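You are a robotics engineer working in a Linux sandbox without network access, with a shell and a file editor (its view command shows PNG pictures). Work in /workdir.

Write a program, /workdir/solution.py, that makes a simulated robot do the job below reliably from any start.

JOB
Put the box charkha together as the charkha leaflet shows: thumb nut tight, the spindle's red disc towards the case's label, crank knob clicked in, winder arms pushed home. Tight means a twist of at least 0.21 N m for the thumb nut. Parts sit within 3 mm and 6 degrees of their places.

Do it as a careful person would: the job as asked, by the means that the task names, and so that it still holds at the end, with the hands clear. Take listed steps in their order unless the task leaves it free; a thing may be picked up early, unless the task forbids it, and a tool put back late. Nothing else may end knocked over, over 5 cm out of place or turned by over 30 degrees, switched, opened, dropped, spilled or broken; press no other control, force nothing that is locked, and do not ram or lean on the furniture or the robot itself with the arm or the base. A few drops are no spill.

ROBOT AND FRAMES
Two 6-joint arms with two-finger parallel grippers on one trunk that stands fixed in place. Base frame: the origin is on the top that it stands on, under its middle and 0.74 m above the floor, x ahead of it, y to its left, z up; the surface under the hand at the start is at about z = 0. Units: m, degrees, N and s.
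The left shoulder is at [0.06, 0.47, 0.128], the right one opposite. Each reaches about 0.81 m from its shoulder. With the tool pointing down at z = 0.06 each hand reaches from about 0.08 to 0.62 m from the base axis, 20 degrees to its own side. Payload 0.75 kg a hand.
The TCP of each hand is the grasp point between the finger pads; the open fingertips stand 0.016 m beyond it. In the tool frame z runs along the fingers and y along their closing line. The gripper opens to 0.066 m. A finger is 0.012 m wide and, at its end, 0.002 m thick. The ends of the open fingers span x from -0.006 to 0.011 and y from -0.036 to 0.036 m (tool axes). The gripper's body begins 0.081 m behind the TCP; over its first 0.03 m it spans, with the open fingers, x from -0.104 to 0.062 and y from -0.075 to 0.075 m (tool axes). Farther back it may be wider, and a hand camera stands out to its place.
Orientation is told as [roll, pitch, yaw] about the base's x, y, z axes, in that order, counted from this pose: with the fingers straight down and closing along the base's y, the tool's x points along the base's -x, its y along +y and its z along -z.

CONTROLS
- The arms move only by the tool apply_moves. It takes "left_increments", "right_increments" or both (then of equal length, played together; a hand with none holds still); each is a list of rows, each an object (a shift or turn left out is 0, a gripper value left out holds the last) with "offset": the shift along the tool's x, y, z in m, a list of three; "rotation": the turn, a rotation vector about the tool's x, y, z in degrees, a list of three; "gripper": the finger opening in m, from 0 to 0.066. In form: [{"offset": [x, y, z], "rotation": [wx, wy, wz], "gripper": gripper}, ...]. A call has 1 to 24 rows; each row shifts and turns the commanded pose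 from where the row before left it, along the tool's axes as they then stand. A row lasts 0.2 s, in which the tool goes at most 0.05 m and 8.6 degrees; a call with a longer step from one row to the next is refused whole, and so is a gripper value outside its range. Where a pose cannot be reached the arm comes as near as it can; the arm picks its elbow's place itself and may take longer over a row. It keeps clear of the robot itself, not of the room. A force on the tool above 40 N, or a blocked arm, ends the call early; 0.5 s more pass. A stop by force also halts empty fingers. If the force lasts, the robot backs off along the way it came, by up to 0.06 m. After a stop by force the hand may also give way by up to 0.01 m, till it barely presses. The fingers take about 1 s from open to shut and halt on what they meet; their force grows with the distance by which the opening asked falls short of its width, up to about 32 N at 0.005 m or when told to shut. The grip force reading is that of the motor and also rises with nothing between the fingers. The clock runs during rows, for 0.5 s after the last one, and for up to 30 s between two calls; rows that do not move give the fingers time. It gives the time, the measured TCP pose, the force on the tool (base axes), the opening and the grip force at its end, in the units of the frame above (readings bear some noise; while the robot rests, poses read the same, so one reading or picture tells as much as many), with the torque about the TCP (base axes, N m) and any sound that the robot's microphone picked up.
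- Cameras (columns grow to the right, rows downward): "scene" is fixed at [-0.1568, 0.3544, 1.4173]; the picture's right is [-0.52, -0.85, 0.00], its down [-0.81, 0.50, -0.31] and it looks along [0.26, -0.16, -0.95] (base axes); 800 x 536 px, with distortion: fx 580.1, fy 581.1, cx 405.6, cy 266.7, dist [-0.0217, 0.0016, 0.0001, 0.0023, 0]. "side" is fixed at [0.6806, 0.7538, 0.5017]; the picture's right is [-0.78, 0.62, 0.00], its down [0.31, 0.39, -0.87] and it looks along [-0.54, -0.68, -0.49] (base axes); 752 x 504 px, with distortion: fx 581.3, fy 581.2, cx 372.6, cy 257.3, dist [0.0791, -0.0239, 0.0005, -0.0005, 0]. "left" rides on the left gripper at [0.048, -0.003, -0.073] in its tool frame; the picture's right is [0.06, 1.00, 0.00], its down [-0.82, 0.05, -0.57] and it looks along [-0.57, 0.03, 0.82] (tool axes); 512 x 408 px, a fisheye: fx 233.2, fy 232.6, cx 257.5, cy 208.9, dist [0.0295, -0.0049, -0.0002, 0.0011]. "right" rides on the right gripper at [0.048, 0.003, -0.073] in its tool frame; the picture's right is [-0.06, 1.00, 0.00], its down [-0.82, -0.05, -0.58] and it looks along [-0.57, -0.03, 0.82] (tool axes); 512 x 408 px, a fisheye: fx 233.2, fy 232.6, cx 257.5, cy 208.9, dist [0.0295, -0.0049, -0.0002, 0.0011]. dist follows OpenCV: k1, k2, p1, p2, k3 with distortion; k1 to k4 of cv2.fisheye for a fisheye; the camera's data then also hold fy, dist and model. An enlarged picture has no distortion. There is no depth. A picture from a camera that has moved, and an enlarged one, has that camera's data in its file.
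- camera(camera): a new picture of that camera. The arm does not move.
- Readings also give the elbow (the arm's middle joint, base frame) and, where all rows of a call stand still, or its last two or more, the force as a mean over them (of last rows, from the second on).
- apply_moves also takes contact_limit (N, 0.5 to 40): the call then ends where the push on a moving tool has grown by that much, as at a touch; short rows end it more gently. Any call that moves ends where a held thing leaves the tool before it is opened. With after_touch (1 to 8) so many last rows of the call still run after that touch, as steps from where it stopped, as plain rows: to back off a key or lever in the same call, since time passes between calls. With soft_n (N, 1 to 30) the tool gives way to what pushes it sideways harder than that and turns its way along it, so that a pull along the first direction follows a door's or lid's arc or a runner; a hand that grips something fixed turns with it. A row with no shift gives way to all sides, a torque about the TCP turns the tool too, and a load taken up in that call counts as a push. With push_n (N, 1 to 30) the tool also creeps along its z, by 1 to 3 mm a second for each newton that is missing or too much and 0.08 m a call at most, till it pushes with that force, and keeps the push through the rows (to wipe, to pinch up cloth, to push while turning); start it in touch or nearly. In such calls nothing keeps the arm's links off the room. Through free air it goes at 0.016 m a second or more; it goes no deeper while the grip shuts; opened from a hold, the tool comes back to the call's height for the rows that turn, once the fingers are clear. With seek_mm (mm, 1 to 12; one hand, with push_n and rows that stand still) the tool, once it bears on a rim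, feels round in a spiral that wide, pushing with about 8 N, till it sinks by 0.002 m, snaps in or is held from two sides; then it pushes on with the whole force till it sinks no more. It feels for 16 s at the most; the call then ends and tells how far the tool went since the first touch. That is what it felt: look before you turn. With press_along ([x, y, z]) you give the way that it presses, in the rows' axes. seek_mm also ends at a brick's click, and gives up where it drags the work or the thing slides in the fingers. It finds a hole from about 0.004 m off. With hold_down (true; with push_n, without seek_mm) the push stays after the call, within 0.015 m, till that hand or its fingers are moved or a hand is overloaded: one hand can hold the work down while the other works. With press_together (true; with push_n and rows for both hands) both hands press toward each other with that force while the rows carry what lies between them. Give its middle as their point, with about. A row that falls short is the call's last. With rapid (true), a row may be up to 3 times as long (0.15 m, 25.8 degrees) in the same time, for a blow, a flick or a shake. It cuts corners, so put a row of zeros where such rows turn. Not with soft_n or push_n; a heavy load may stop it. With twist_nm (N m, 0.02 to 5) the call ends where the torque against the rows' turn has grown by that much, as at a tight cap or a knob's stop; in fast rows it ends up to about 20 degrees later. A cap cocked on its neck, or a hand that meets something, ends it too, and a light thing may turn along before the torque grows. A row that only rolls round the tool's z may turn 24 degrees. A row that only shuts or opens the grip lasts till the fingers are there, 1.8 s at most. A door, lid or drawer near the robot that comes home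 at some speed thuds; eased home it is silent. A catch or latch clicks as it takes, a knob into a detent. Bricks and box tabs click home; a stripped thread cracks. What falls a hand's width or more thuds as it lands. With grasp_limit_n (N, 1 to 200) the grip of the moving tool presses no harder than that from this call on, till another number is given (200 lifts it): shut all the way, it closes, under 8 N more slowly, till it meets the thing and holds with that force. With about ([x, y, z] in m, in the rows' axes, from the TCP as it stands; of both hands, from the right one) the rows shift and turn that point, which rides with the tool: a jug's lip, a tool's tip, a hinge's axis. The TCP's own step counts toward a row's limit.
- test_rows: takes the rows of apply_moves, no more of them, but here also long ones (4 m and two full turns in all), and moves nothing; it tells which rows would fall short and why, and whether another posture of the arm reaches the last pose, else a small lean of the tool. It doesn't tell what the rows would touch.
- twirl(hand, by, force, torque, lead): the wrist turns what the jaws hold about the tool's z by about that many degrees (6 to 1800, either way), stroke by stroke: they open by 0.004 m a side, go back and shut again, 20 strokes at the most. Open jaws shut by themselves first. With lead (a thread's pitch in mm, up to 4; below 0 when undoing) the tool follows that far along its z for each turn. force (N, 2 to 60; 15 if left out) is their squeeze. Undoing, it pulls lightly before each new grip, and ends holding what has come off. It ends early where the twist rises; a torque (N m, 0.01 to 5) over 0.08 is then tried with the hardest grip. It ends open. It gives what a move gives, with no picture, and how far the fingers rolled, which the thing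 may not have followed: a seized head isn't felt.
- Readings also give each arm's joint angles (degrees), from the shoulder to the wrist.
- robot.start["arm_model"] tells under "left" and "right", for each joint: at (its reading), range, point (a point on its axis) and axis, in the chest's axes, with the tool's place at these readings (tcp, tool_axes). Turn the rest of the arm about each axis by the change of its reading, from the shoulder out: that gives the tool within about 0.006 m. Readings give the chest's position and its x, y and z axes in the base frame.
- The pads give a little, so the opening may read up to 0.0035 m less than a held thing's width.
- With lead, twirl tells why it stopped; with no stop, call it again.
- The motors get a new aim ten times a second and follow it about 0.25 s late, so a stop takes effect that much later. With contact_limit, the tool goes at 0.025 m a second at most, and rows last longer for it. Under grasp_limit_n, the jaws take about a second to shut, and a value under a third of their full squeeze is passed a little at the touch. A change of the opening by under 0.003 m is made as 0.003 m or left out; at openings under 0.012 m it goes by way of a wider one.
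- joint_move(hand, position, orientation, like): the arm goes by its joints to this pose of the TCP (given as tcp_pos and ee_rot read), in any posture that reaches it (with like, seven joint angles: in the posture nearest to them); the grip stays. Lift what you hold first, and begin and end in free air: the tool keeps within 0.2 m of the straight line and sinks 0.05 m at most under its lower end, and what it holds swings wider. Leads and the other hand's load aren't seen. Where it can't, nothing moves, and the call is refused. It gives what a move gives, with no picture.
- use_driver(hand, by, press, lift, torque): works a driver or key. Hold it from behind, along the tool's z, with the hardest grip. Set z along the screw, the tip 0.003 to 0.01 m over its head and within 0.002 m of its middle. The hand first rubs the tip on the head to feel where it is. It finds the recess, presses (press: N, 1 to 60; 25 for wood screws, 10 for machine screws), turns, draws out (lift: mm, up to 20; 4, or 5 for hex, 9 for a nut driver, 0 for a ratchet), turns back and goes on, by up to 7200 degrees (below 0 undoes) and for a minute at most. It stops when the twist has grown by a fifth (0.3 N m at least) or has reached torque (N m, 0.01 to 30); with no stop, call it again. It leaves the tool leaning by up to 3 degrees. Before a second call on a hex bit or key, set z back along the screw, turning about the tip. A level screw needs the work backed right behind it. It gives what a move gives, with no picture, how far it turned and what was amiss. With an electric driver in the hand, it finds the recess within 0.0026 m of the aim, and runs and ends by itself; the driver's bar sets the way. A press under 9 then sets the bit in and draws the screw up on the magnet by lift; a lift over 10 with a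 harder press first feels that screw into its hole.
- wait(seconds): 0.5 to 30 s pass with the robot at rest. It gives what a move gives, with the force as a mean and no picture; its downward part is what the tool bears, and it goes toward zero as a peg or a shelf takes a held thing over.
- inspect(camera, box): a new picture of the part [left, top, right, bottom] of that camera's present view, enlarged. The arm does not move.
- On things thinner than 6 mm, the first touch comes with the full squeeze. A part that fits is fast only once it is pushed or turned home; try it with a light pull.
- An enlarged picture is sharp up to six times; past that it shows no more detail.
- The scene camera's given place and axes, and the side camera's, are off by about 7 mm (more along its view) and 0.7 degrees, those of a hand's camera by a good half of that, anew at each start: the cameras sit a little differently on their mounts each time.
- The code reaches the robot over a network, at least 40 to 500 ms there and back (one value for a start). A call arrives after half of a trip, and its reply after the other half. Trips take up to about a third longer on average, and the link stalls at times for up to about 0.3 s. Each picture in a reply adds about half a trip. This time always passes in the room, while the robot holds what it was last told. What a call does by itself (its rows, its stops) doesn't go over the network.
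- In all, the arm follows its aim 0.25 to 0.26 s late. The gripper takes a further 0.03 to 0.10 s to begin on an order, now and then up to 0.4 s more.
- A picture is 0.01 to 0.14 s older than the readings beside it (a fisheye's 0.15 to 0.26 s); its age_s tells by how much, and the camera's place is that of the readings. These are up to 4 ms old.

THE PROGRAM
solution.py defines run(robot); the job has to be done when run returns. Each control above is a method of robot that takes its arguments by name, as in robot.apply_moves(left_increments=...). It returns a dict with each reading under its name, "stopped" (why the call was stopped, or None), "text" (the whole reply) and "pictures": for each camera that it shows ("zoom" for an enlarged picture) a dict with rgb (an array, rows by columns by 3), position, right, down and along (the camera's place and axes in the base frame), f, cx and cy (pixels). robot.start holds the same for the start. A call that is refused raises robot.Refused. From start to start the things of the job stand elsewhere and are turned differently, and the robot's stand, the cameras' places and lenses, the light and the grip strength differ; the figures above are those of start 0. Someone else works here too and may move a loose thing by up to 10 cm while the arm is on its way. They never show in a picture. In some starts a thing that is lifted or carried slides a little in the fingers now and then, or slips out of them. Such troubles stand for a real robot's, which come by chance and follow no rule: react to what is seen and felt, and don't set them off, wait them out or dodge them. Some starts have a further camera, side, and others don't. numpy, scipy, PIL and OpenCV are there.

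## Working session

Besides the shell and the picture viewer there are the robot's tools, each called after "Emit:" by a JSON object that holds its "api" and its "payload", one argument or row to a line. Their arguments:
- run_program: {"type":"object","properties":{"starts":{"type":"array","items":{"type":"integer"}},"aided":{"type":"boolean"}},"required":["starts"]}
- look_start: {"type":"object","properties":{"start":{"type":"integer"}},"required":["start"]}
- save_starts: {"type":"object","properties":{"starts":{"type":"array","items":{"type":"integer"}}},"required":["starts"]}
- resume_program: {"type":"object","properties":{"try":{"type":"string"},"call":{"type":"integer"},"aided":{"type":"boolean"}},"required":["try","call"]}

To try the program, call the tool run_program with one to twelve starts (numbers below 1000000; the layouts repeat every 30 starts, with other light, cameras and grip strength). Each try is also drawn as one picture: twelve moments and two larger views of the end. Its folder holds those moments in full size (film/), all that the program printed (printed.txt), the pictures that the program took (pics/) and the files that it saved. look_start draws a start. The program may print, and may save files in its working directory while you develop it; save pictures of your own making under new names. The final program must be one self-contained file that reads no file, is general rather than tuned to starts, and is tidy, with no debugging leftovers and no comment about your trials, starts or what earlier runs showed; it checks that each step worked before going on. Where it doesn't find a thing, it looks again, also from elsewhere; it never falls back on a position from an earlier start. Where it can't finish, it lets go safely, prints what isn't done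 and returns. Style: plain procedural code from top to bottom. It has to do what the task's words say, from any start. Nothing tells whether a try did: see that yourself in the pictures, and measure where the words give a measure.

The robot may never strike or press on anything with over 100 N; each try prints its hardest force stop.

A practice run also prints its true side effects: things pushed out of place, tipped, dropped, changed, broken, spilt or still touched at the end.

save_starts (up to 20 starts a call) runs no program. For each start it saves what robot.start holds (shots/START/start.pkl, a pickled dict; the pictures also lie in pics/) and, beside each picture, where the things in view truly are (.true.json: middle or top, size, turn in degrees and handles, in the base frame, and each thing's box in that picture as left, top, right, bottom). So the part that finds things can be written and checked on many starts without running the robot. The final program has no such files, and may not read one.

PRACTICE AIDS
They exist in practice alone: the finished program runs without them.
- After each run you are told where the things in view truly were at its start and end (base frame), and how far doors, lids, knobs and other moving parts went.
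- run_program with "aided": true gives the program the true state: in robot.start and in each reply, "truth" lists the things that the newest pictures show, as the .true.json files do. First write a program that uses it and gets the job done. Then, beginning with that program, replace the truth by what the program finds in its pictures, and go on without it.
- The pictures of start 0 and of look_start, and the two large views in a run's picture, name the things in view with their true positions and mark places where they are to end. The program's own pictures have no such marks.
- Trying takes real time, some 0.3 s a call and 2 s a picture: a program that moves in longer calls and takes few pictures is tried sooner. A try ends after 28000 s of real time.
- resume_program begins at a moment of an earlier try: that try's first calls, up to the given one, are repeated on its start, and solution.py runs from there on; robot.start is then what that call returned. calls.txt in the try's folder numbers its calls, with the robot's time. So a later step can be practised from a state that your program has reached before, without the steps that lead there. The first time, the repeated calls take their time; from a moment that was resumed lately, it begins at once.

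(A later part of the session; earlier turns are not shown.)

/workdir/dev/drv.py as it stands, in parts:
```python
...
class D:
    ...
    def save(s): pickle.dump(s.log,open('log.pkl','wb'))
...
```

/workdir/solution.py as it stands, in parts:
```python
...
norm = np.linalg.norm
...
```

Emit:
{"api": "run_program", "payload": {
  "starts": [112,113,114,115,116,117,118,119,120,121,122,123]
}}

```text
start 112: the program ran to its end; ended at 1254 s after 979 calls; force stops 0; side effects: none; picture: runs/044_start112/film.png
truly, at the start (base frame, m): brass bush middle [0.354, -0.235, 0.006], turned 110.0 degrees; brass bush middle [0.438, -0.025, 0.006], turned -127.0 degrees; large wheel middle [0.117, -0.301, 0.016], turned 136.0 degrees; small wheel middle [0.282, -0.281, 0.02], turned 177.0 degrees; spindle holder middle [0.409, 0.193, 0.023], turned -152.0 degrees; spindle middle [0.402, 0.066, 0.021], turned 157.0 degrees; winder hub middle [0.551, 0.306, 0.021], turned 23.0 degrees; winder arm middle [0.13, 0.353, 0.02], turned -139.0 degrees; winder arm middle [0.234, 0.459, 0.02], turned -93.0 degrees; winder arm middle [0.086, 0.147, 0.02], turned -163.0 degrees; winder arm middle [0.371, 0.455, 0.02], turned -85.0 degrees; crank knob middle [0.428, -0.047, 0.009], turned 97.0 degrees; thumb nut middle [0.37, -0.095, 0.009], turned -11.0 degrees; spindle rest middle [0.395, 0.047, 0.013], turned -113.0 degrees; charkha case middle [0.25, 0.03, 0.043], turned -90.0 degrees; knob block middle [0.434, -0.094, 0.01], turned -97.0 degrees
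truly, at the end (base frame, m): brass bush middle [0.25, -0.074, 0.023], turned 143.0 degrees; brass bush middle [0.25, 0.054, 0.023], turned -128.0 degrees; large wheel middle [0.25, -0.073, 0.045], turned -137.0 degrees; small wheel middle [0.25, 0.053, 0.049], turned 58.0 degrees; spindle holder middle [0.25, 0.161, 0.04], turned -90.0 degrees; spindle middle [0.23, 0.186, 0.052], turned -90.0 degrees; winder hub middle [0.25, 0.053, 0.09], turned -178.0 degrees; winder arm middle [0.252, 0.001, 0.111], turned -88.0 degrees; winder arm middle [0.247, 0.105, 0.111], turned 94.0 degrees; winder arm middle [0.302, 0.056, 0.111], turned 3.0 degrees; winder arm middle [0.198, 0.051, 0.111], turned -178.0 degrees; crank knob middle [0.215, -0.106, 0.052], turned -8.0 degrees; thumb nut middle [0.25, 0.139, 0.037], turned -17.0 degrees; dobby lag middle [0.285, -0.478, 0.009], turned 0.0 degrees; dobby lag middle [0.285, -0.422, 0.009], turned 0.0 degrees; dobby lag middle [0.285, -0.534, 0.009], turned 0.0 degrees
Mishap: the brass bush is not where it was
The charkha is put together.

start 113: the program ran to its end; ended at 1230 s after 768 calls; force stops 0; side effects: none; picture: runs/044_start113/film.png
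truly, at the start (base frame, m): brass bush middle [0.392, -0.131, 0.006], turned -62.0 degrees; brass bush middle [0.088, 0.028, 0.006], turned -134.0 degrees; large wheel middle [0.114, -0.264, 0.016], turned -163.0 degrees; small wheel middle [0.42, -0.206, 0.02], turned -85.0 degrees; spindle holder middle [0.392, 0.289, 0.023], turned -92.0 degrees; spindle middle [0.375, 0.034, 0.021], turned 177.0 degrees; winder hub middle [-0.001, 0.267, 0.021], turned 159.0 degrees; winder arm middle [0.486, 0.277, 0.02], turned -2.0 degrees; winder arm middle [0.221, 0.262, 0.02], turned 0.0 degrees; winder arm middle [0.093, 0.214, 0.02], turned -101.0 degrees; winder arm middle [0.276, 0.328, 0.02], turned 47.0 degrees; crank knob middle [0.449, 0.061, 0.009], turned 62.0 degrees; thumb nut middle [0.517, -0.272, 0.009], turned -41.0 degrees; charkha case middle [0.25, 0.03, 0.043], turned -90.0 degrees; spindle rest middle [0.375, 0.014, 0.013], turned -93.0 degrees; knob block middle [0.44, -0.095, 0.01], turned -90.0 degrees
truly, at the end (base frame, m): brass bush middle [0.252, 0.052, 0.023], turned -17.0 degrees; brass bush middle [0.251, -0.075, 0.023], turned -109.0 degrees; large wheel middle [0.251, -0.075, 0.045], turned -141.0 degrees; small wheel middle [0.251, 0.052, 0.049], turned 171.0 degrees; spindle holder middle [0.252, 0.159, 0.04], turned -91.0 degrees; spindle middle [0.233, 0.186, 0.052], turned -90.0 degrees; winder hub middle [0.251, 0.052, 0.09], turned -180.0 degrees; winder arm middle [0.251, 0.0, 0.111], turned -90.0 degrees; winder arm middle [0.199, 0.053, 0.111], turned 178.0 degrees; winder arm middle [0.303, 0.052, 0.111], turned 0.0 degrees; winder arm middle [0.251, 0.104, 0.111], turned 90.0 degrees; crank knob middle [0.213, -0.105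, 0.052], turned 53.0 degrees; thumb nut middle [0.253, 0.138, 0.037], turned 67.0 degrees; dobby lag middle [0.285, -0.478, 0.009], turned 0.0 degrees; dobby lag middle [0.285, -0.422, 0.009], turned 0.0 degrees; dobby lag middle [0.285, -0.534, 0.009], turned 0.0 degrees
Mishap: the left hand was stopped on its way (stopped in row 5 (left hand): the held thing left the tool; the commanded pose is now the measured one)
Mishap: the thumb nut is turned
Mishap: the right hand was stopped (stopped in row 4 (right hand): the held thing left the tool; the commanded pose is now the measured one)
Mishap: the left hand was stopped on its way (stopped in row 4 (left hand): the held thing left the tool; the commanded pose is now the measured one)
The charkha is put together.

start 114: the program ran to its end; ended at 1151 s after 699 calls; force stops 0; side effects: none; picture: runs/044_start114/film.png
truly, at the start (base frame, m): brass bush middle [0.387, -0.148, 0.006], turned -123.0 degrees; brass bush middle [0.398, -0.255, 0.006], turned -62.0 degrees; large wheel middle [0.071, -0.235, 0.016], turned -169.0 degrees; small wheel middle [0.26, -0.332, 0.02], turned -98.0 degrees; spindle holder middle [0.407, 0.213, 0.023], turned -129.0 degrees; spindle middle [0.405, 0.061, 0.021], turned 154.0 degrees; winder hub middle [0.48, 0.43, 0.021], turned 23.0 degrees; winder arm middle [0.119, 0.053, 0.02], turned 97.0 degrees; winder arm middle [0.35, 0.4, 0.02], turned -41.0 degrees; winder arm middle [0.186, 0.28, 0.02], turned 11.0 degrees; winder arm middle [0.45, 0.31, 0.02], turned 8.0 degrees; crank knob middle [0.372, -0.051, 0.009], turned -54.0 degrees; thumb nut middle [0.193, -0.203, 0.009], turned -64.0 degrees; knob block middle [0.44, -0.095,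 0.01], turned -90.0 degrees; charkha case middle [0.25, 0.03, 0.043], turned -90.0 degrees; spindle rest middle [0.397, 0.043, 0.013], turned -116.0 degrees
truly, at the end (base frame, m): brass bush middle [0.258, 0.048, 0.023], turned -98.0 degrees; large wheel middle [0.254, -0.079, 0.045], turned -142.0 degrees; small wheel middle [0.259, 0.047, 0.049], turned 171.0 degrees; spindle holder middle [0.263, 0.155, 0.04], turned -92.0 degrees; spindle middle [0.243, 0.182, 0.052], turned -92.0 degrees; winder hub middle [0.258, 0.047, 0.09], turned -94.0 degrees; winder arm middle [0.255, -0.004, 0.111], turned -94.0 degrees; winder arm middle [0.31, 0.044, 0.111], turned -4.0 degrees; winder arm middle [0.262, 0.099, 0.111], turned 87.0 degrees; winder arm middle [0.207, 0.051, 0.111], turned 176.0 degrees; crank knob middle [0.216, -0.109, 0.052], turned -8.0 degrees; thumb nut middle [0.262, 0.133, 0.037], turned -89.0 degrees; dobby lag middle [0.285, -0.478, 0.009], turned 0.0 degrees; dobby lag middle [0.285, -0.422, 0.009], turned 0.0 degrees; dobby lag middle [0.285, -0.534, 0.009], turned 0.0 degrees; dobby lag middle [0.285, -0.59, 0.009], turned 0.0 degrees
Mishap: the thumb nut is not held as it should be
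The charkha is put together.

start 115: the program ran to its end; ended at 1195 s after 738 calls; force stops 0; side effects: none; picture: runs/044_start115/film.png
truly, at the start (base frame, m): brass bush middle [0.065, 0.055, 0.006], turned -100.0 degrees; brass bush middle [0.451, 0.24, 0.006], turned 22.0 degrees; large wheel middle [0.198, -0.268, 0.016], turned 180.0 degrees; small wheel middle [0.377, -0.186, 0.02], turned -41.0 degrees; spindle holder middle [0.395, 0.247, 0.023], turned -90.0 degrees; spindle middle [0.374, 0.018, 0.021], turned -178.0 degrees; winder hub middle [0.271, 0.343, 0.021], turned 6.0 degrees; winder arm middle [0.069, 0.236, 0.02], turned -163.0 degrees; winder arm middle [0.236, 0.417, 0.02], turned -34.0 degrees; winder arm middle [0.427, 0.431, 0.02], turned -125.0 degrees; winder arm middle [0.377, 0.348, 0.02], turned -151.0 degrees; crank knob middle [0.452, 0.123, 0.009], turned -128.0 degrees; thumb nut middle [0.507, -0.171, 0.009], turned -12.0 degrees; charkha case middle [0.25, 0.08, 0.043], turned -90.0 degrees; spindle rest middle [0.375, -0.002, 0.013], turned -88.0 degrees; knob block middle [0.44, -0.045, 0.01], turned -90.0 degrees
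truly, at the end (base frame, m): brass bush middle [0.25, 0.105, 0.023], turned -157.0 degrees; brass bush middle [0.249, -0.022, 0.023], turned 55.0 degrees; large wheel middle [0.249, -0.022, 0.045], turned -142.0 degrees; small wheel middle [0.251, 0.105, 0.049], turned 2.0 degrees; spindle holder middle [0.253, 0.212, 0.04], turned -91.0 degrees; spindle middle [0.235, 0.238, 0.052], turned -91.0 degrees; winder hub middle [0.25, 0.105, 0.09], turned -91.0 degrees; winder arm middle [0.249, 0.053, 0.111], turned -91.0 degrees; winder arm middle [0.302, 0.103, 0.111], turned -4.0 degrees; winder arm middle [0.198, 0.107, 0.111], turned 178.0 degrees; winder arm middle [0.252, 0.157, 0.111], turned 88.0 degrees; crank knob middle [0.211, -0.052, 0.052], turned 0.0 degrees; thumb nut middle [0.252, 0.191, 0.037], turned 66.0 degrees; dobby lag middle [0.285, -0.428, 0.009], turned 0.0 degrees; dobby lag middle [0.285, -0.484, 0.009], turned 0.0 degrees; dobby lag middle [0.285, -0.372, 0.009], turned 0.0 degrees
The charkha is put together.

start 116: the program ran to its end; ended at 1263 s after 828 calls; force stops 0; side effects: none; picture: runs/044_start116/film.png
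truly, at the start (base frame, m): brass bush middle [0.266, -0.239, 0.006], turned -37.0 degrees; brass bush middle [0.388, -0.331, 0.006], turned -61.0 degrees; large wheel middle [0.047, -0.252, 0.016], turned 12.0 degrees; small wheel middle [0.459, -0.235, 0.02], turned 28.0 degrees; spindle holder middle [0.016, 0.194, 0.023], turned -148.0 degrees; spindle middle [0.42, 0.055, 0.021], turned -156.0 degrees; winder hub middle [0.517, 0.34, 0.021], turned 12.0 degrees; winder arm middle [0.411, 0.354, 0.02], turned 53.0 degrees; winder arm middle [0.408, 0.205, 0.02], turned -23.0 degrees; winder arm middle [0.159, 0.301, 0.02], turned -135.0 degrees; winder arm middle [0.292, 0.363, 0.02], turned -93.0 degrees; crank knob middle [0.332, -0.277, 0.009], turned -46.0 degrees; thumb nut middle [0.369, -0.104, 0.009], turned -174.0 degrees; knob block middle [0.44, -0.095, 0.01], turned -90.0 degrees; charkha case middle [0.25, 0.03, 0.043], turned -90.0 degrees; spindle rest middle [0.428, 0.037, 0.013], turned -66.0 degrees
truly, at the end (base frame, m): brass bush middle [0.254, 0.052, 0.023], turned -6.0 degrees; brass bush middle [0.251, -0.075, 0.023], turned -8.0 degrees; large wheel middle [0.252, -0.075, 0.045], turned -141.0 degrees; small wheel middle [0.254, 0.051, 0.049], turned -80.0 degrees; spindle holder middle [0.256, 0.159, 0.04], turned -91.0 degrees; spindle middle [0.237, 0.185, 0.052], turned -91.0 degrees; winder hub middle [0.254, 0.052, 0.09], turned 177.0 degrees; winder arm middle [0.257, 0.103, 0.111], turned 87.0 degrees; winder arm middle [0.25, 0.0, 0.111], turned -93.0 degrees; winder arm middle [0.202, 0.055, 0.111], turned 177.0 degrees; winder arm middle [0.306, 0.049, 0.111], turned -3.0 degrees; crank knob middle [0.214, -0.106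, 0.052], turned -74.0 degrees; thumb nut middle [0.256, 0.137, 0.037], turned -168.0 degrees; dobby lag middle [0.285, -0.478, 0.009], turned 0.0 degrees; dobby lag middle [0.285, -0.422, 0.009], turned 0.0 degrees; dobby lag middle [0.285, -0.534, 0.009], turned 0.0 degrees
Mishap: the large wheel is not seen clearly
Mishap: the left hand was stopped on its way (stopped in row 1 (left hand): the held thing left the tool; the commanded pose is now the measured one)
Mishap: the left hand was stopped on its way (stopped in row 7 (left hand): the held thing left the tool; the commanded pose is now the measured one)
The charkha is put together.

start 117: the program ran to its end; ended at 1008 s after 885 calls; force stops 0; side effects: none; picture: runs/044_start117/film.png
truly, at the start (base frame, m): brass bush middle [0.131, 0.067, 0.006], turned -175.0 degrees; brass bush middle [0.41, -0.155, 0.006], turned 172.0 degrees; large wheel middle [0.143, -0.28, 0.016], turned -94.0 degrees; small wheel middle [0.48, -0.284, 0.02], turned -150.0 degrees; spindle holder middle [0.394, 0.456, 0.023], turned 118.0 degrees; spindle middle [0.384, 0.11, 0.021], turned -169.0 degrees; winder hub middle [0.339, 0.282, 0.021], turned -76.0 degrees; winder arm middle [0.177, 0.291, 0.02], turned 86.0 degrees; winder arm middle [0.411, 0.329, 0.02], turned -61.0 degrees; winder arm middle [0.237, 0.334, 0.02], turned 85.0 degrees; winder arm middle [0.116, 0.337, 0.02], turned -128.0 degrees; crank knob middle [0.435, -0.1, 0.009], turned 33.0 degrees; thumb nut middle [0.299, -0.202, 0.009], turned -106.0 degrees; knob block middle [0.391, -0.079, 0.01], turned -61.0 degrees; charkha case middle [0.25, 0.03, 0.043], turned -90.0 degrees; spindle rest middle [0.389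, 0.09, 0.013], turned -79.0 degrees
truly, at the end (base frame, m): brass bush middle [0.252, 0.054, 0.023], turned -103.0 degrees; brass bush middle [0.251, -0.073, 0.023], turned -162.0 degrees; large wheel middle [0.251, -0.073, 0.045], turned -141.0 degrees; small wheel middle [0.252, 0.054, 0.049], turned 109.0 degrees; spindle holder middle [0.253, 0.163, 0.04], turned -91.0 degrees; spindle middle [0.232, 0.189, 0.052], turned -91.0 degrees; winder hub middle [0.252, 0.054, 0.09], turned 178.0 degrees; winder arm middle [0.251, 0.002, 0.111], turned -91.0 degrees; winder arm middle [0.304, 0.053, 0.111], turned -1.0 degrees; winder arm middle [0.2, 0.055, 0.111], turned 178.0 degrees; winder arm middle [0.254, 0.106, 0.111], turned 88.0 degrees; crank knob middle [0.214, -0.103, 0.052], turned -92.0 degrees; thumb nut middle [0.253, 0.14, 0.037], turned -113.0 degrees; dobby lag middle [0.285, -0.478, 0.009], turned 0.0 degrees; dobby lag middle [0.285, -0.422, 0.009], turned 0.0 degrees; dobby lag middle [0.285, -0.534, 0.009], turned 0.0 degrees
The charkha is put together.

start 118: the program ran to its end; ended at 1038 s after 838 calls; force stops 0; side effects: none; picture: runs/044_start118/film.png
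truly, at the start (base frame, m): brass bush middle [0.503, 0.185, 0.006], turned 113.0 degrees; brass bush middle [0.351, -0.228, 0.006], turned -39.0 degrees; large wheel middle [0.235, -0.269, 0.016], turned -67.0 degrees; small wheel middle [0.495, -0.327, 0.02], turned -177.0 degrees; spindle holder middle [0.46, 0.27, 0.023], turned -136.0 degrees; spindle middle [0.427, 0.068, 0.021], turned 173.0 degrees; winder hub middle [0.346, 0.346, 0.021], turned -98.0 degrees; winder arm middle [0.197, 0.329, 0.02], turned 77.0 degrees; winder arm middle [0.437, 0.395, 0.02], turned -17.0 degrees; winder arm middle [0.501, 0.099, 0.02], turned -56.0 degrees; winder arm middle [0.178, 0.187, 0.02], turned -113.0 degrees; crank knob middle [0.477, -0.141, 0.009], turned -111.0 degrees; thumb nut middle [0.453, -0.237, 0.009], turned 80.0 degrees; knob block middle [0.476, -0.097, 0.01], turned -103.0 degrees; charkha case middle [0.3, 0.03, 0.043], turned -90.0 degrees; spindle rest middle [0.425, 0.048, 0.013], turned -97.0 degrees
truly, at the end (base frame, m): brass bush middle [0.301, 0.053, 0.023], turned 143.0 degrees; brass bush middle [0.301, -0.074, 0.023], turned -26.0 degrees; large wheel middle [0.3, -0.074, 0.045], turned -139.0 degrees; small wheel middle [0.301, 0.053, 0.049], turned 69.0 degrees; spindle holder middle [0.301, 0.162, 0.04], turned -90.0 degrees; spindle middle [0.282, 0.188, 0.052], turned -90.0 degrees; winder hub middle [0.301, 0.053, 0.09], turned 179.0 degrees; winder arm middle [0.249, 0.054, 0.111], turned 179.0 degrees; winder arm middle [0.353, 0.052, 0.111], turned -1.0 degrees; winder arm middle [0.301, 0.105, 0.111], turned 90.0 degrees; winder arm middle [0.3, 0.001, 0.111], turned -91.0 degrees; crank knob middle [0.264, -0.105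, 0.052], turned -73.0 degrees; thumb nut middle [0.302, 0.139, 0.037], turned 88.0 degrees; dobby lag middle [0.335, -0.478, 0.009], turned 0.0 degrees; dobby lag middle [0.335, -0.422, 0.009], turned 0.0 degrees; dobby lag middle [0.335, -0.534, 0.009], turned 0.0 degrees
Mishap: the spindle holder is not where it was
The charkha is put together.

start 119: the program ran to its end; ended at 1393 s after 980 calls; force stops 0; side effects: none; picture: runs/044_start119/film.png
truly, at the start (base frame, m): brass bush middle [0.373, -0.151, 0.006], turned -71.0 degrees; brass bush middle [0.443, -0.181, 0.006], turned 59.0 degrees; large wheel middle [0.281, -0.298, 0.016], turned -177.0 degrees; small wheel middle [0.488, -0.271, 0.02], turned 70.0 degrees; spindle holder middle [-0.001, 0.267, 0.023], turned -49.0 degrees; spindle middle [0.397, 0.09, 0.021], turned 151.0 degrees; winder hub middle [0.402, 0.206, 0.021], turned -124.0 degrees; winder arm middle [0.409, 0.424, 0.02], turned 147.0 degrees; winder arm middle [0.378, 0.33, 0.02], turned 142.0 degrees; winder arm middle [0.466, 0.145, 0.02], turned -91.0 degrees; winder arm middle [0.179, 0.348, 0.02], turned 48.0 degrees; crank knob middle [0.143, -0.136, 0.009], turned 166.0 degrees; thumb nut middle [0.445, -0.369, 0.009], turned 3.0 degrees; spindle rest middle [0.387, 0.073, 0.013], turned -119.0 degrees; charkha case middle [0.25, 0.03, 0.043], turned -90.0 degrees; charkha leaflet middle [0.589, 0.03, 0.133], turned -90.0 degrees
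truly, at the end (base frame, m): brass bush middle [0.251, 0.053, 0.023], turned -23.0 degrees; brass bush middle [0.251, -0.074, 0.023], turned 48.0 degrees; large wheel middle [0.251, -0.074, 0.045], turned -138.0 degrees; small wheel middle [0.252, 0.053, 0.049], turned 152.0 degrees; spindle holder middle [0.253, 0.16, 0.04], turned -90.0 degrees; spindle middle [0.232, 0.186, 0.052], turned -90.0 degrees; winder hub middle [0.252, 0.053, 0.09], turned 179.0 degrees; winder arm middle [0.2, 0.054, 0.111], turned 179.0 degrees; winder arm middle [0.251, 0.001, 0.111], turned -91.0 degrees; winder arm middle [0.304, 0.052, 0.111], turned -1.0 degrees; winder arm middle [0.252, 0.105, 0.111], turned 89.0 degrees; crank knob middle [0.216, -0.106, 0.052], turned -61.0 degrees; thumb nut middle [0.252, 0.139, 0.037], turned 25.0 degrees; dobby lag middle [0.285, -0.478, 0.009], turned 0.0 degrees; dobby lag middle [0.285, -0.422, 0.009], turned 0.0 degrees; dobby lag middle [0.285, -0.534, 0.009], turned 0.0 degrees
Mishap: the spindle holder is not where it was
Mishap: the right hand was stopped on its way (stopped in row 4 (right hand): the held thing left the tool; the commanded pose is now the measured one)
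Mishap: the right hand was stopped on its way (stopped in row 15 (right hand): the held thing left the tool; the commanded pose is now the measured one)
Mishap: the left hand was stopped on its way (stopped in row 7 (left hand): the held thing left the tool; the commanded pose is now the measured one)
The charkha is put together.

start 120: the program ran to its end; ended at 1440 s after 1062 calls; force stops 0; side effects: none; picture: runs/044_start120/film.png
truly, at the start (base frame, m): brass bush middle [0.081, 0.063, 0.006], turned -117.0 degrees; brass bush middle [0.381, -0.194, 0.006], turned 129.0 degrees; large wheel middle [0.254, -0.268, 0.016], turned 6.0 degrees; small wheel middle [0.446, -0.325, 0.02], turned 142.0 degrees; spindle holder middle [0.421, 0.226, 0.023], turned 133.0 degrees; spindle middle [0.391, 0.043, 0.021], turned 169.0 degrees; winder hub middle [0.407, 0.388, 0.021], turned 135.0 degrees; winder arm middle [0.139, 0.067, 0.02], turned -82.0 degrees; winder arm middle [0.204, 0.334, 0.02], turned 121.0 degrees; winder arm middle [0.035, 0.332, 0.02], turned -136.0 degrees; winder arm middle [0.033, 0.109, 0.02], turned 73.0 degrees; crank knob middle [0.462, -0.016, 0.009], turned 44.0 degrees; thumb nut middle [0.097, -0.091, 0.009], turned -148.0 degrees; spindle rest middle [0.388, 0.023, 0.013], turned -101.0 degrees; knob block middle [0.44, -0.095, 0.01], turned -90.0 degrees; charkha case middle [0.25, 0.03, 0.043], turned -90.0 degrees
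truly, at the end (base frame, m): brass bush middle [0.25, 0.053, 0.023], turned -75.0 degrees; brass bush middle [0.25, -0.074, 0.023], turned 145.0 degrees; large wheel middle [0.25, -0.074, 0.045], turned -141.0 degrees; small wheel middle [0.251, 0.053, 0.049], turned 37.0 degrees; spindle holder middle [0.251, 0.161, 0.04], turned -90.0 degrees; spindle middle [0.23, 0.187, 0.052], turned -90.0 degrees; winder hub middle [0.251, 0.053, 0.09], turned 90.0 degrees; winder arm middle [0.199, 0.053, 0.111], turned 180.0 degrees; winder arm middle [0.303, 0.053, 0.111], turned 0.0 degrees; winder arm middle [0.251, 0.001, 0.111], turned -89.0 degrees; winder arm middle [0.25, 0.105, 0.111], turned 91.0 degrees; crank knob middle [0.213, -0.104, 0.052], turned 22.0 degrees; thumb nut middle [0.251, 0.139, 0.037], turned 114.0 degrees; dobby lag middle [0.285, -0.478, 0.009], turned 0.0 degrees; dobby lag middle [0.285, -0.422, 0.009], turned 0.0 degrees; dobby lag middle [0.285, -0.534, 0.009], turned 0.0 degrees
Mishap: the right hand was stopped on its way (stopped in row 10 (right hand): the held thing left the tool; the commanded pose is now the measured one)
Mishap: the thumb nut is not where it was
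Mishap: the thumb nut sits askew in the fingers
Mishap: the left hand was stopped on its way (stopped in row 5 (left hand): the held thing left the tool; the commanded pose is now the measured one)
The charkha is put together.

start 121: the program ran to its end; ended at 1243 s after 796 calls; force stops 0; side effects: none; picture: runs/044_start121/film.png
truly, at the start (base frame, m): brass bush middle [0.509, 0.169, 0.006], turned 54.0 degrees; brass bush middle [0.128, 0.151, 0.006], turned 6.0 degrees; large wheel middle [0.152, -0.12, 0.016], turned -52.0 degrees; small wheel middle [0.379, -0.115, 0.02], turned -28.0 degrees; spindle holder middle [0.445, 0.352, 0.023], turned 175.0 degrees; spindle middle [0.43, 0.204, 0.021], turned -173.0 degrees; winder hub middle [0.49, 0.479, 0.021], turned -172.0 degrees; winder arm middle [0.271, 0.469, 0.02], turned -69.0 degrees; winder arm middle [0.475, 0.578, 0.02], turned 98.0 degrees; winder arm middle [0.197, 0.544, 0.02], turned 105.0 degrees; winder arm middle [0.396, 0.603, 0.02], turned 56.0 degrees; crank knob middle [0.414, 0.094, 0.009], turned 100.0 degrees; thumb nut middle [0.173, 0.087, 0.009], turned 128.0 degrees; dobby lag middle [0.335, -0.44, 0.009], turned 0.0 degrees; dobby lag middle [0.335, -0.384, 0.009], turned 0.0 degrees; dobby lag middle [0.335, -0.328, 0.009], turned 0.0 degrees
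truly, at the end (base frame, m): brass bush middle [0.301, 0.075, 0.023], turned -2.0 degrees; brass bush middle [0.302, 0.202, 0.023], turned -56.0 degrees; large wheel middle [0.301, 0.075, 0.045], turned -137.0 degrees; small wheel middle [0.302, 0.202, 0.049], turned -23.0 degrees; spindle holder middle [0.302, 0.311, 0.04], turned -90.0 degrees; spindle middle [0.283, 0.336, 0.052], turned -90.0 degrees; winder hub middle [0.301, 0.202, 0.09], turned -178.0 degrees; winder arm middle [0.299, 0.254, 0.111], turned 93.0 degrees; winder arm middle [0.249, 0.201, 0.111], turned -180.0 degrees; winder arm middle [0.354, 0.203, 0.111], turned 1.0 degrees; winder arm middle [0.303, 0.15, 0.111], turned -88.0 degrees; crank knob middle [0.266, 0.043, 0.052], turned -43.0 degrees; thumb nut middle [0.302, 0.288, 0.037], turned 153.0 degrees; dobby lag middle [0.335, -0.44, 0.009], turned 0.0 degrees; dobby lag middle [0.335, -0.384, 0.009], turned 0.0 degrees; dobby lag middle [0.335, -0.328, 0.009], turned 0.0 degrees
Mishap: the brass bush is not where it was
The charkha is put together.

start 122: the program ran to its end; ended at 1708 s after 940 calls; force stops 0; side effects: none; picture: runs/044_start122/film.png
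truly, at the start (base frame, m): brass bush middle [0.375, 0.163, 0.006], turned -159.0 degrees; brass bush middle [0.338, -0.199, 0.006], turned -8.0 degrees; large wheel middle [0.077, -0.21, 0.016], turned 87.0 degrees; small wheel middle [0.446, -0.251, 0.02], turned -6.0 degrees; spindle holder middle [0.499, 0.315, 0.023], turned -48.0 degrees; spindle middle [0.395, 0.024, 0.021], turned 171.0 degrees; winder hub middle [0.403, 0.433, 0.021], turned -21.0 degrees; winder arm middle [0.083, 0.074, 0.02], turned 168.0 degrees; winder arm middle [0.337, 0.264, 0.02], turned -28.0 degrees; winder arm middle [0.183, 0.293, 0.02], turned 48.0 degrees; winder arm middle [0.31, 0.392, 0.02], turned -149.0 degrees; crank knob middle [0.46, 0.094, 0.009], turned -40.0 degrees; thumb nut middle [0.251, -0.232, 0.009], turned -37.0 degrees; knob block middle [0.44, -0.095, 0.01], turned -90.0 degrees; spindle rest middle [0.392, 0.005, 0.013], turned -99.0 degrees; charkha case middle [0.25, 0.03, 0.043], turned -90.0 degrees
truly, at the end (base frame, m): brass bush middle [0.25, 0.054, 0.023], turned -173.0 degrees; brass bush middle [0.25, -0.073, 0.023], turned 3.0 degrees; large wheel middle [0.25, -0.073, 0.045], turned -140.0 degrees; small wheel middle [0.25, 0.055, 0.049], turned -97.0 degrees; spindle holder middle [0.25, 0.163, 0.04], turned -90.0 degrees; spindle middle [0.23, 0.189, 0.052], turned -90.0 degrees; winder hub middle [0.25, 0.054, 0.09], turned -88.0 degrees; winder arm middle [0.198, 0.053, 0.111], turned -179.0 degrees; winder arm middle [0.302, 0.055, 0.111], turned 0.0 degrees; winder arm middle [0.248, 0.106, 0.111], turned 91.0 degrees; winder arm middle [0.251, 0.002, 0.111], turned -89.0 degrees; crank knob middle [0.213, -0.103, 0.052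], turned 36.0 degrees; thumb nut middle [0.25, 0.14, 0.037], turned -66.0 degrees; dobby lag middle [0.285, -0.422, 0.009], turned 0.0 degrees; dobby lag middle [0.285, -0.478, 0.009], turned 0.0 degrees; dobby lag middle [0.285, -0.534, 0.009], turned 0.0 degrees
Mishap: the thumb nut sits askew in the fingers
Mishap: the thumb nut sits askew in the fingers
Mishap: there is no clear way for the left hand
Mishap: there is no clear way for the left hand
Mishap: there is no clear way for the left hand
Mishap: there is no clear way for the left hand
The charkha is put together.

start 123: the program ran to its end; ended at 1258 s after 911 calls; force stops 0; side effects: none; picture: runs/044_start123/film.png
truly, at the start (base frame, m): brass bush middle [0.102, 0.082, 0.006], turned -164.0 degrees; brass bush middle [0.36, -0.263, 0.006], turned 119.0 degrees; large wheel middle [0.166, -0.304, 0.016], turned -20.0 degrees; small wheel middle [0.512, -0.282, 0.02], turned 145.0 degrees; spindle holder middle [0.416, 0.274, 0.023], turned 1.0 degrees; spindle middle [0.4, 0.051, 0.021], turned 160.0 degrees; winder hub middle [0.295, 0.343, 0.021], turned 171.0 degrees; winder arm middle [0.063, 0.204, 0.02], turned -41.0 degrees; winder arm middle [0.175, 0.371, 0.02], turned -144.0 degrees; winder arm middle [0.406, 0.181, 0.02], turned 145.0 degrees; winder arm middle [0.093, 0.309, 0.02], turned 81.0 degrees; crank knob middle [0.465, 0.012, 0.009], turned -12.0 degrees; thumb nut middle [0.364, -0.167, 0.009], turned -107.0 degrees; knob block middle [0.44, -0.095, 0.01], turned -90.0 degrees; charkha case middle [0.25, 0.03, 0.043], turned -90.0 degrees; spindle rest middle [0.394, 0.032, 0.013], turned -110.0 degrees
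truly, at the end (base frame, m): brass bush middle [0.264, 0.043, 0.023], turned -63.0 degrees; brass bush middle [0.256, -0.083, 0.023], turned 161.0 degrees; large wheel middle [0.256, -0.083, 0.045], turned -143.0 degrees; small wheel middle [0.265, 0.044, 0.049], turned 78.0 degrees; spindle holder middle [0.271, 0.152, 0.04], turned -94.0 degrees; spindle middle [0.254, 0.179, 0.052], turned -94.0 degrees; winder hub middle [0.264, 0.044, 0.09], turned 86.0 degrees; winder arm middle [0.268, 0.095, 0.111], turned 86.0 degrees; winder arm middle [0.213, 0.047, 0.111], turned 176.0 degrees; winder arm middle [0.26, -0.008, 0.111], turned -94.0 degrees; winder arm middle [0.316, 0.039, 0.111], turned -5.0 degrees; crank knob middle [0.218, -0.112, 0.052], turned 65.0 degrees; thumb nut middle [0.27, 0.129, 0.037], turned -90.0 degrees; dobby lag middle [0.285, -0.478, 0.009], turned 0.0 degrees; dobby lag middle [0.285, -0.422, 0.009], turned 0.0 degrees; dobby lag middle [0.285, -0.534, 0.009], turned 0.0 degrees
Mishap: the thumb nut sits askew in the fingers
Mishap: the thumb nut is not held as it should be
Mishap: the right hand was stopped on its way (stopped in row 5 (right hand): the held thing left the tool; the commanded pose is now the measured one)
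The charkha is put together.
```

```bash
cd /workdir && cat > dev/chk44.py <<'E'
import numpy as np
# true end states (mm, deg): large wheel, hub, nut, holder, spindle, knob, arms
D={
112:dict(lw=(250,-73,45,-137),sw=(250,53,49),hub=(250,53,90,-178),nut=(250,139,37),ho=(250,161,40,-90),sp=(230,186,52,-90),kn=(215,-106,52),ar=[(252,1,-88),(247,105,94),(302,56,3),(198,51,-178)]),
113:dict(lw=(251,-75,45,-141),sw=(251,52,49),hub=(251,52,90,-180),nut=(253,138,37),ho=(252,159,40,-91),sp=(233,186,52,-90),kn=(213,-105,52),ar=[(251,0,-90),(199,53,178),(303,52,0),(251,104,90)]),
114:dict(lw=(254,-79,45,-142),sw=(259,47,49),hub=(258,47,90,-94),nut=(262,133,37),ho=(263,155,40,-92),sp=(243,182,52,-92),kn=(216,-109,52),ar=[(255,-4,-94),(310,44,-4),(262,99,87),(207,51,176)]),
115:dict(lw=(249,-22,45,-142),sw=(251,105,49),hub=(250,105,90,-91),nut=(252,191,37),ho=(253,212,40,-91),sp=(235,238,52,-91),kn=(211,-52,52),ar=[(249,53,-91),(302,103,-4),(198,107,178),(252,157,88)]),
116:dict(lw=(252,-75,45,-141),sw=(254,51,49),hub=(254,52,90,177),nut=(256,137,37),ho=(256,159,40,-91),sp=(237,185,52,-91),kn=(214,-106,52),ar=[(257,103,87),(250,0,-93),(202,55,177),(306,49,-3)]),
117:dict(lw=(251,-73,45,-141),sw=(252,54,49),hub=(252,54,90,178),nut=(253,140,37),ho=(253,163,40,-91),sp=(232,189,52,-91),kn=(214,-103,52),ar=[(251,2,-91),(304,53,-1),(200,55,178),(254,106,88)]),
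118:dict(lw=(300,-74,45,-139),sw=(301,53,49),hub=(301,53,90,179),nut=(302,139,37),ho=(301,162,40,-90),sp=(282,188,52,-90),kn=(264,-105,52),ar=[(249,54,179),(353,52,-1),(301,105,90),(300,1,-91)]),
119:dict(lw=(251,-74,45,-138),sw=(252,53,49),hub=(252,53,90,179),nut=(252,139,37),ho=(253,160,40,-90),sp=(232,186,52,-90),kn=(216,-106,52),ar=[(200,54,179),(251,1,-91),(304,52,-1),(252,105,89)]),
120:dict(lw=(250,-74,45,-141),sw=(251,53,49),hub=(251,53,90,90),nut=(251,139,37),ho=(251,161,40,-90),sp=(230,187,52,-90),kn=(213,-104,52),ar=[(199,53,180),(303,53,0),(251,1,-89),(250,105,91)]),
121:dict(lw=(301,75,45,-137),sw=(302,202,49),hub=(301,202,90,-178),nut=(302,288,37),ho=(302,311,40,-90),sp=(283,336,52,-90),kn=(266,43,52),ar=[(299,254,93),(249,201,-180),(354,203,1),(303,150,-88)]),
122:dict(lw=(250,-73,45,-140),sw=(250,55,49),hub=(250,54,90,-88),nut=(250,140,37),ho=(250,163,40,-90),sp=(230,189,52,-90),kn=(213,-103,52),ar=[(198,53,-179),(302,55,0),(248,106,91),(251,2,-89)]),
123:dict(lw=(256,-83,45,-143),sw=(265,44,49),hub=(264,44,90,86),nut=(270,129,37),ho=(271,152,40,-94),sp=(254,179,52,-94),kn=(218,-112,52),ar=[(268,95,86),(213,47,176),(260,-8,-94),(316,39,-5)])}
w=lambda a,p=360:(a+p/2)%p-p/2
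for s,d in D.items():
    a,b=np.array(d['nut'][:2],float),np.array(d['lw'][:2],float); x=(b-a)/np.linalg.norm(b-a); y=np.array([-x[1],x[0]]); yaw=np.degrees(np.arctan2(x[1],x[0])); o=a+108*x
    L=lambda p:np.array([(np.array(p[:2])-o)@x,(np.array(p[:2])-o)@y])
    r=[np.linalg.norm(np.array(p[:2])-d['hub'][:2]) for p in d['ar']]
    print(s,'holder',np.round(L(d['ho'])-(-130,0),1),'%.0f°'%w(d['ho'][3]-yaw),'| spindle',np.round(L(d['sp'])-(-156,-20),1),'| hub',np.round(L(d['hub'])-(-22,0),1),'%.0f°'%w(d['hub'][3]-yaw,90),
      '| wheel %.0f°'%w(d['lw'][3]-yaw+50),'knob r %.1f'%np.linalg.norm(np.array(d['kn'][:2])-b),'| arms r %.1f-%.1f'%(min(r),max(r)),'max %.0f°'%max(abs(w(p[2]-yaw,90)) for p in d['ar']))
E
python3 dev/chk44.py; python3 - <<'E'
from PIL import Image, ImageDraw
import glob,os
print(sorted(os.listdir('/workdir/runs/044_start112/film')))
im=Image.open('/workdir/runs/044_start112/film.png'); print(im.size)
E
md5sum solution.py runs/044_start1*/solution.py | cut -c1-32 | uniq -c
```

```text
112 holder [0. 0.] 0° | spindle [1. 0.] | hub [0. 0.] 2° | wheel 3° knob r 48.1 | arms r 52.0-52.1 max 4°
113 holder [ 1.  -1.2] -0° | spindle [ 0.2 -0.4] | hub [ 0.  -1.2] 1° | wheel -0° knob r 48.4 | arms r 52.0-52.0 max 1°
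114 holder [-0.   0.2] 0° | spindle [-0.2 -0.8] | hub [ 0.1 -0.8] -2° | wheel 0° knob r 48.4 | arms r 51.1-52.2 max 2°
115 holder [1.  0.7] -0° | spindle [1.2 2.3] | hub [ 0.  -0.8] -0° | wheel -1° knob r 48.4 | arms r 52.0-52.0 max 3°
116 holder [ 0.  -0.4] 0° | spindle [0.4 0.1] | hub [-1.  -0.4] -2° | wheel 0° knob r 49.0 | arms r 51.1-52.2 max 2°
117 holder [-1.  -0.2] -0° | spindle [-0.8 -1.5] | hub [ 0.  -0.2] -1° | wheel -0° knob r 47.6 | arms r 52.0-52.0 max 1°
118 holder [-1.  -1.2] 1° | spindle [-0.8 -0.5] | hub [ 0.  -0.2] -0° | wheel 2° knob r 47.5 | arms r 52.0-52.0 max 1°
119 holder [1.  0.9] 0° | spindle [ 1.1 -0.2] | hub [-0.   0.4] -1° | wheel 2° knob r 47.4 | arms r 52.0-52.0 max 1°
120 holder [ 0.  -0.1] 0° | spindle [ 0.1 -1.2] | hub [-0.   0.4] 0° | wheel -1° knob r 47.6 | arms r 52.0-52.0 max 1°
121 holder [-1.  -0.1] 0° | spindle [0.1 0.8] | hub [ 0.  -0.6] 2° | wheel 3° knob r 47.4 | arms r 52.0-53.0 max 3°
122 holder [-1.  0.] 0° | spindle [-1.  0.] | hub [0. 0.] 2° | wheel 0° knob r 47.6 | arms r 52.0-52.0 max 1°
123 holder [-1.  -0.5] -0° | spindle [-0.8  0.7] | hub [-0.8 -0.4] -0° | wheel 1° knob r 47.8 | arms r 51.1-52.2 max 1°
['00_0s.png', '01_35s.png', '02_75s.png', '03_137s.png', '04_200s.png', '05_283s.png', '06_450s.png', '07_619s.png', '08_811s.png', '09_946s.png', '10_1111s.png', '11_1254s.png']
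(1280, 1000)
     13 27781b9e751876d63d06e461d238e996
```

View /workdir/runs/044_start114/film.png

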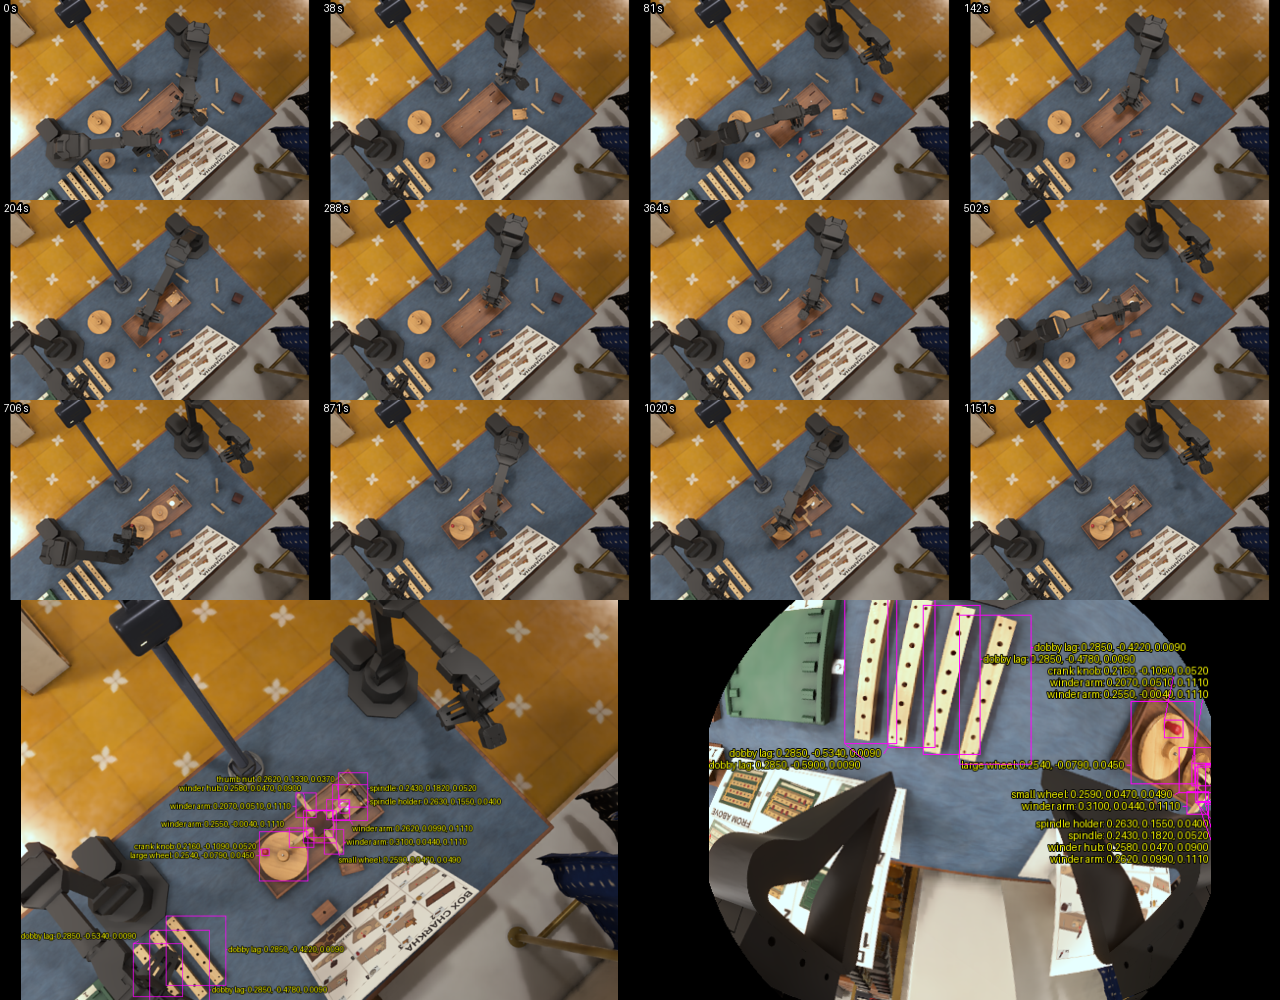

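```bash
cd /workdir && python3 - <<'E'
from PIL import Image, ImageDraw
import glob
S=Image.new('RGB',(500*4,400*3))
for k,s in enumerate(range(112,124)):
    f=sorted(glob.glob(f'runs/044_start{s}/film/11_*'))[0]; im=Image.open(f).convert('RGB'); w,h=im.size
    im=im.crop((int(w*.22),int(h*.12),int(w*.82),int(h*.84))).resize((500,400),Image.LANCZOS)
    ImageDraw.Draw(im).text((5,5),str(s),fill=(255,255,0)); S.paste(im,((k%4)*500,(k//4)*400))
S.save('dev/s.png')
E
grep -c "left the tool" runs/044_start1*/printed.txt; md5sum solution.py dev/final_v2.py
```

```text
runs/044_start112/printed.txt:0
runs/044_start113/printed.txt:3
runs/044_start114/printed.txt:0
runs/044_start115/printed.txt:0
runs/044_start116/printed.txt:2
runs/044_start117/printed.txt:0
runs/044_start118/printed.txt:0
runs/044_start119/printed.txt:3
runs/044_start120/printed.txt:2
runs/044_start121/printed.txt:0
runs/044_start122/printed.txt:0
runs/044_start123/printed.txt:1
27781b9e751876d63d06e461d238e996  solution.py
27781b9e751876d63d06e461d238e996  dev/final_v2.py
```

View /workdir/dev/s.png

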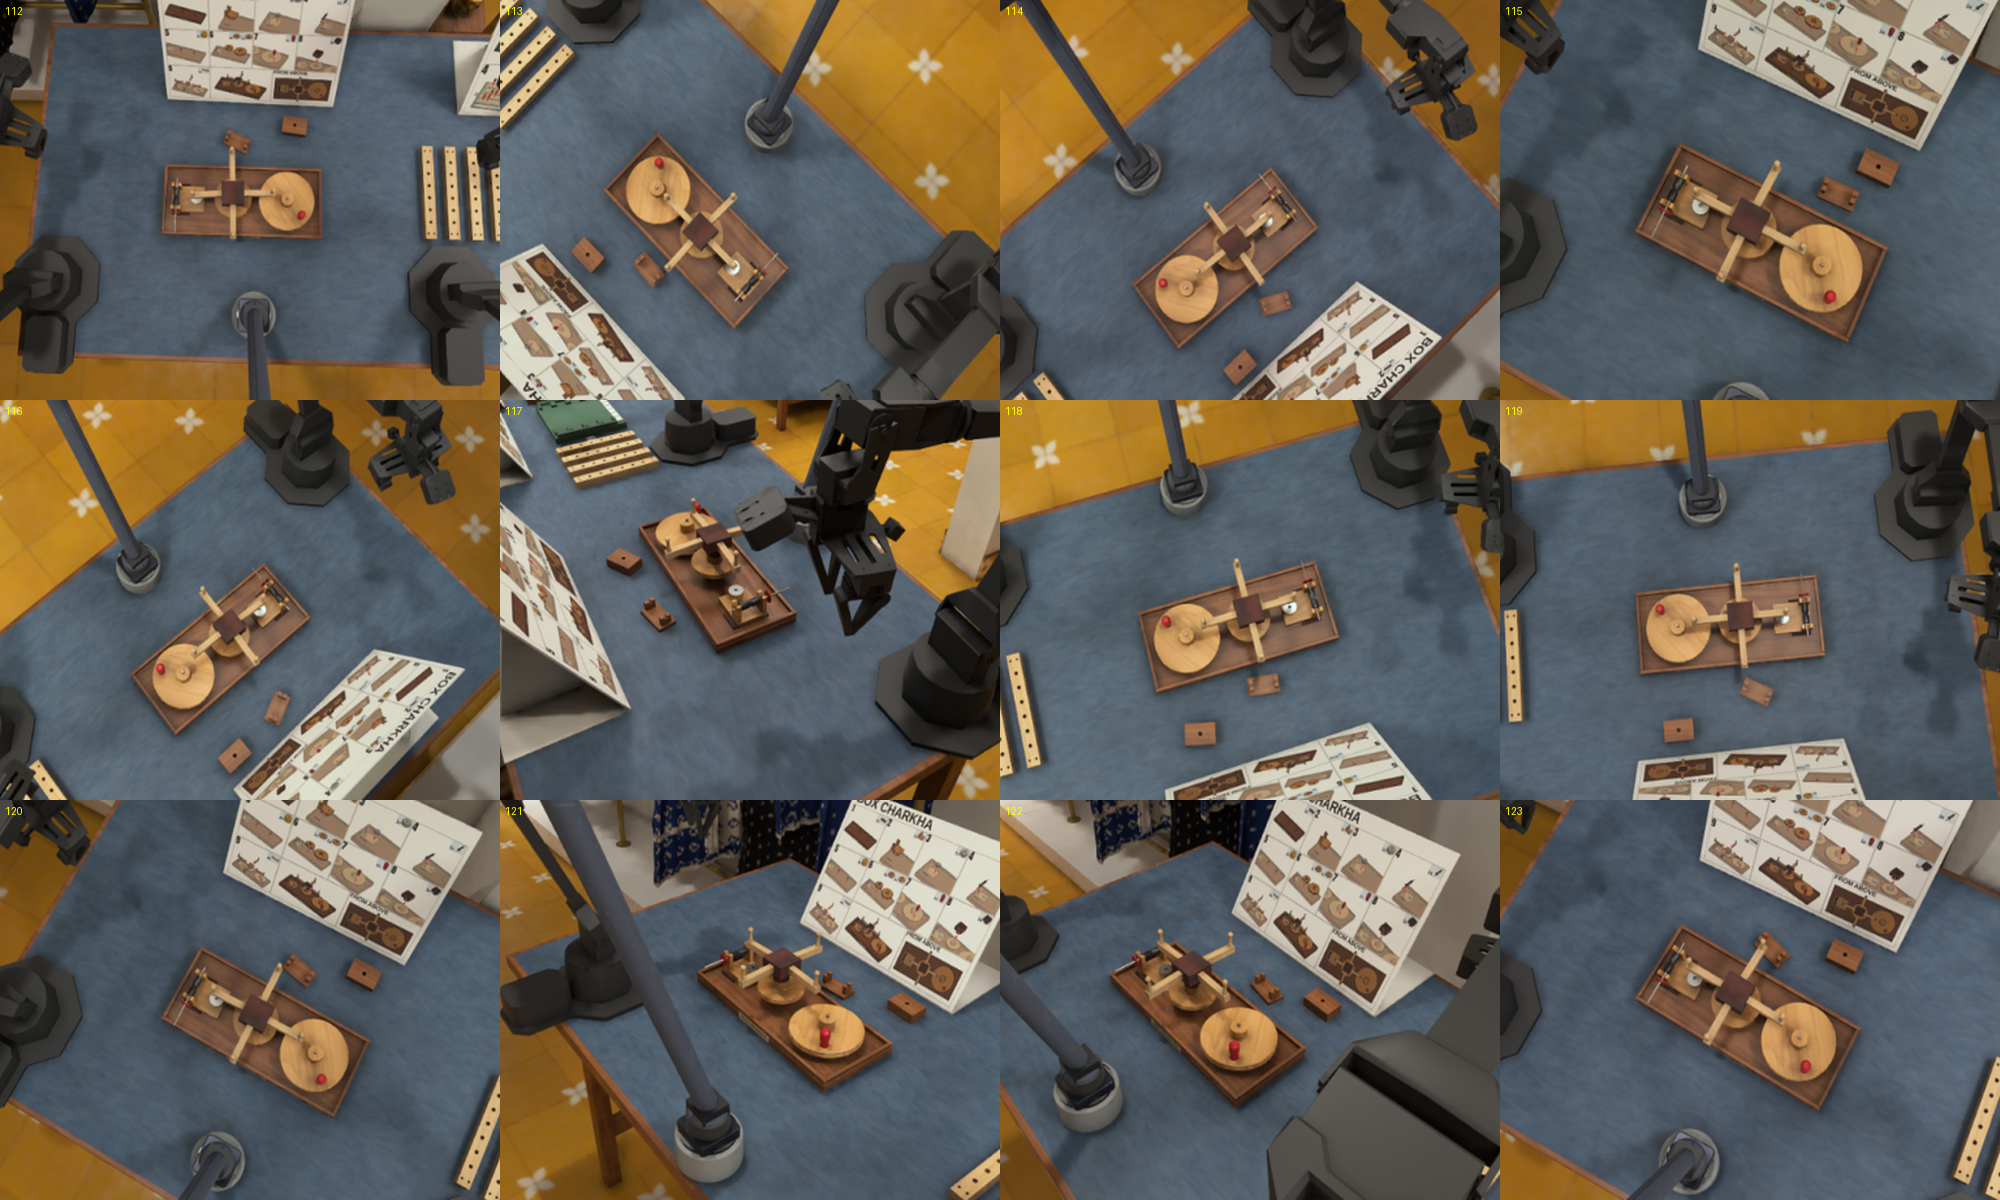

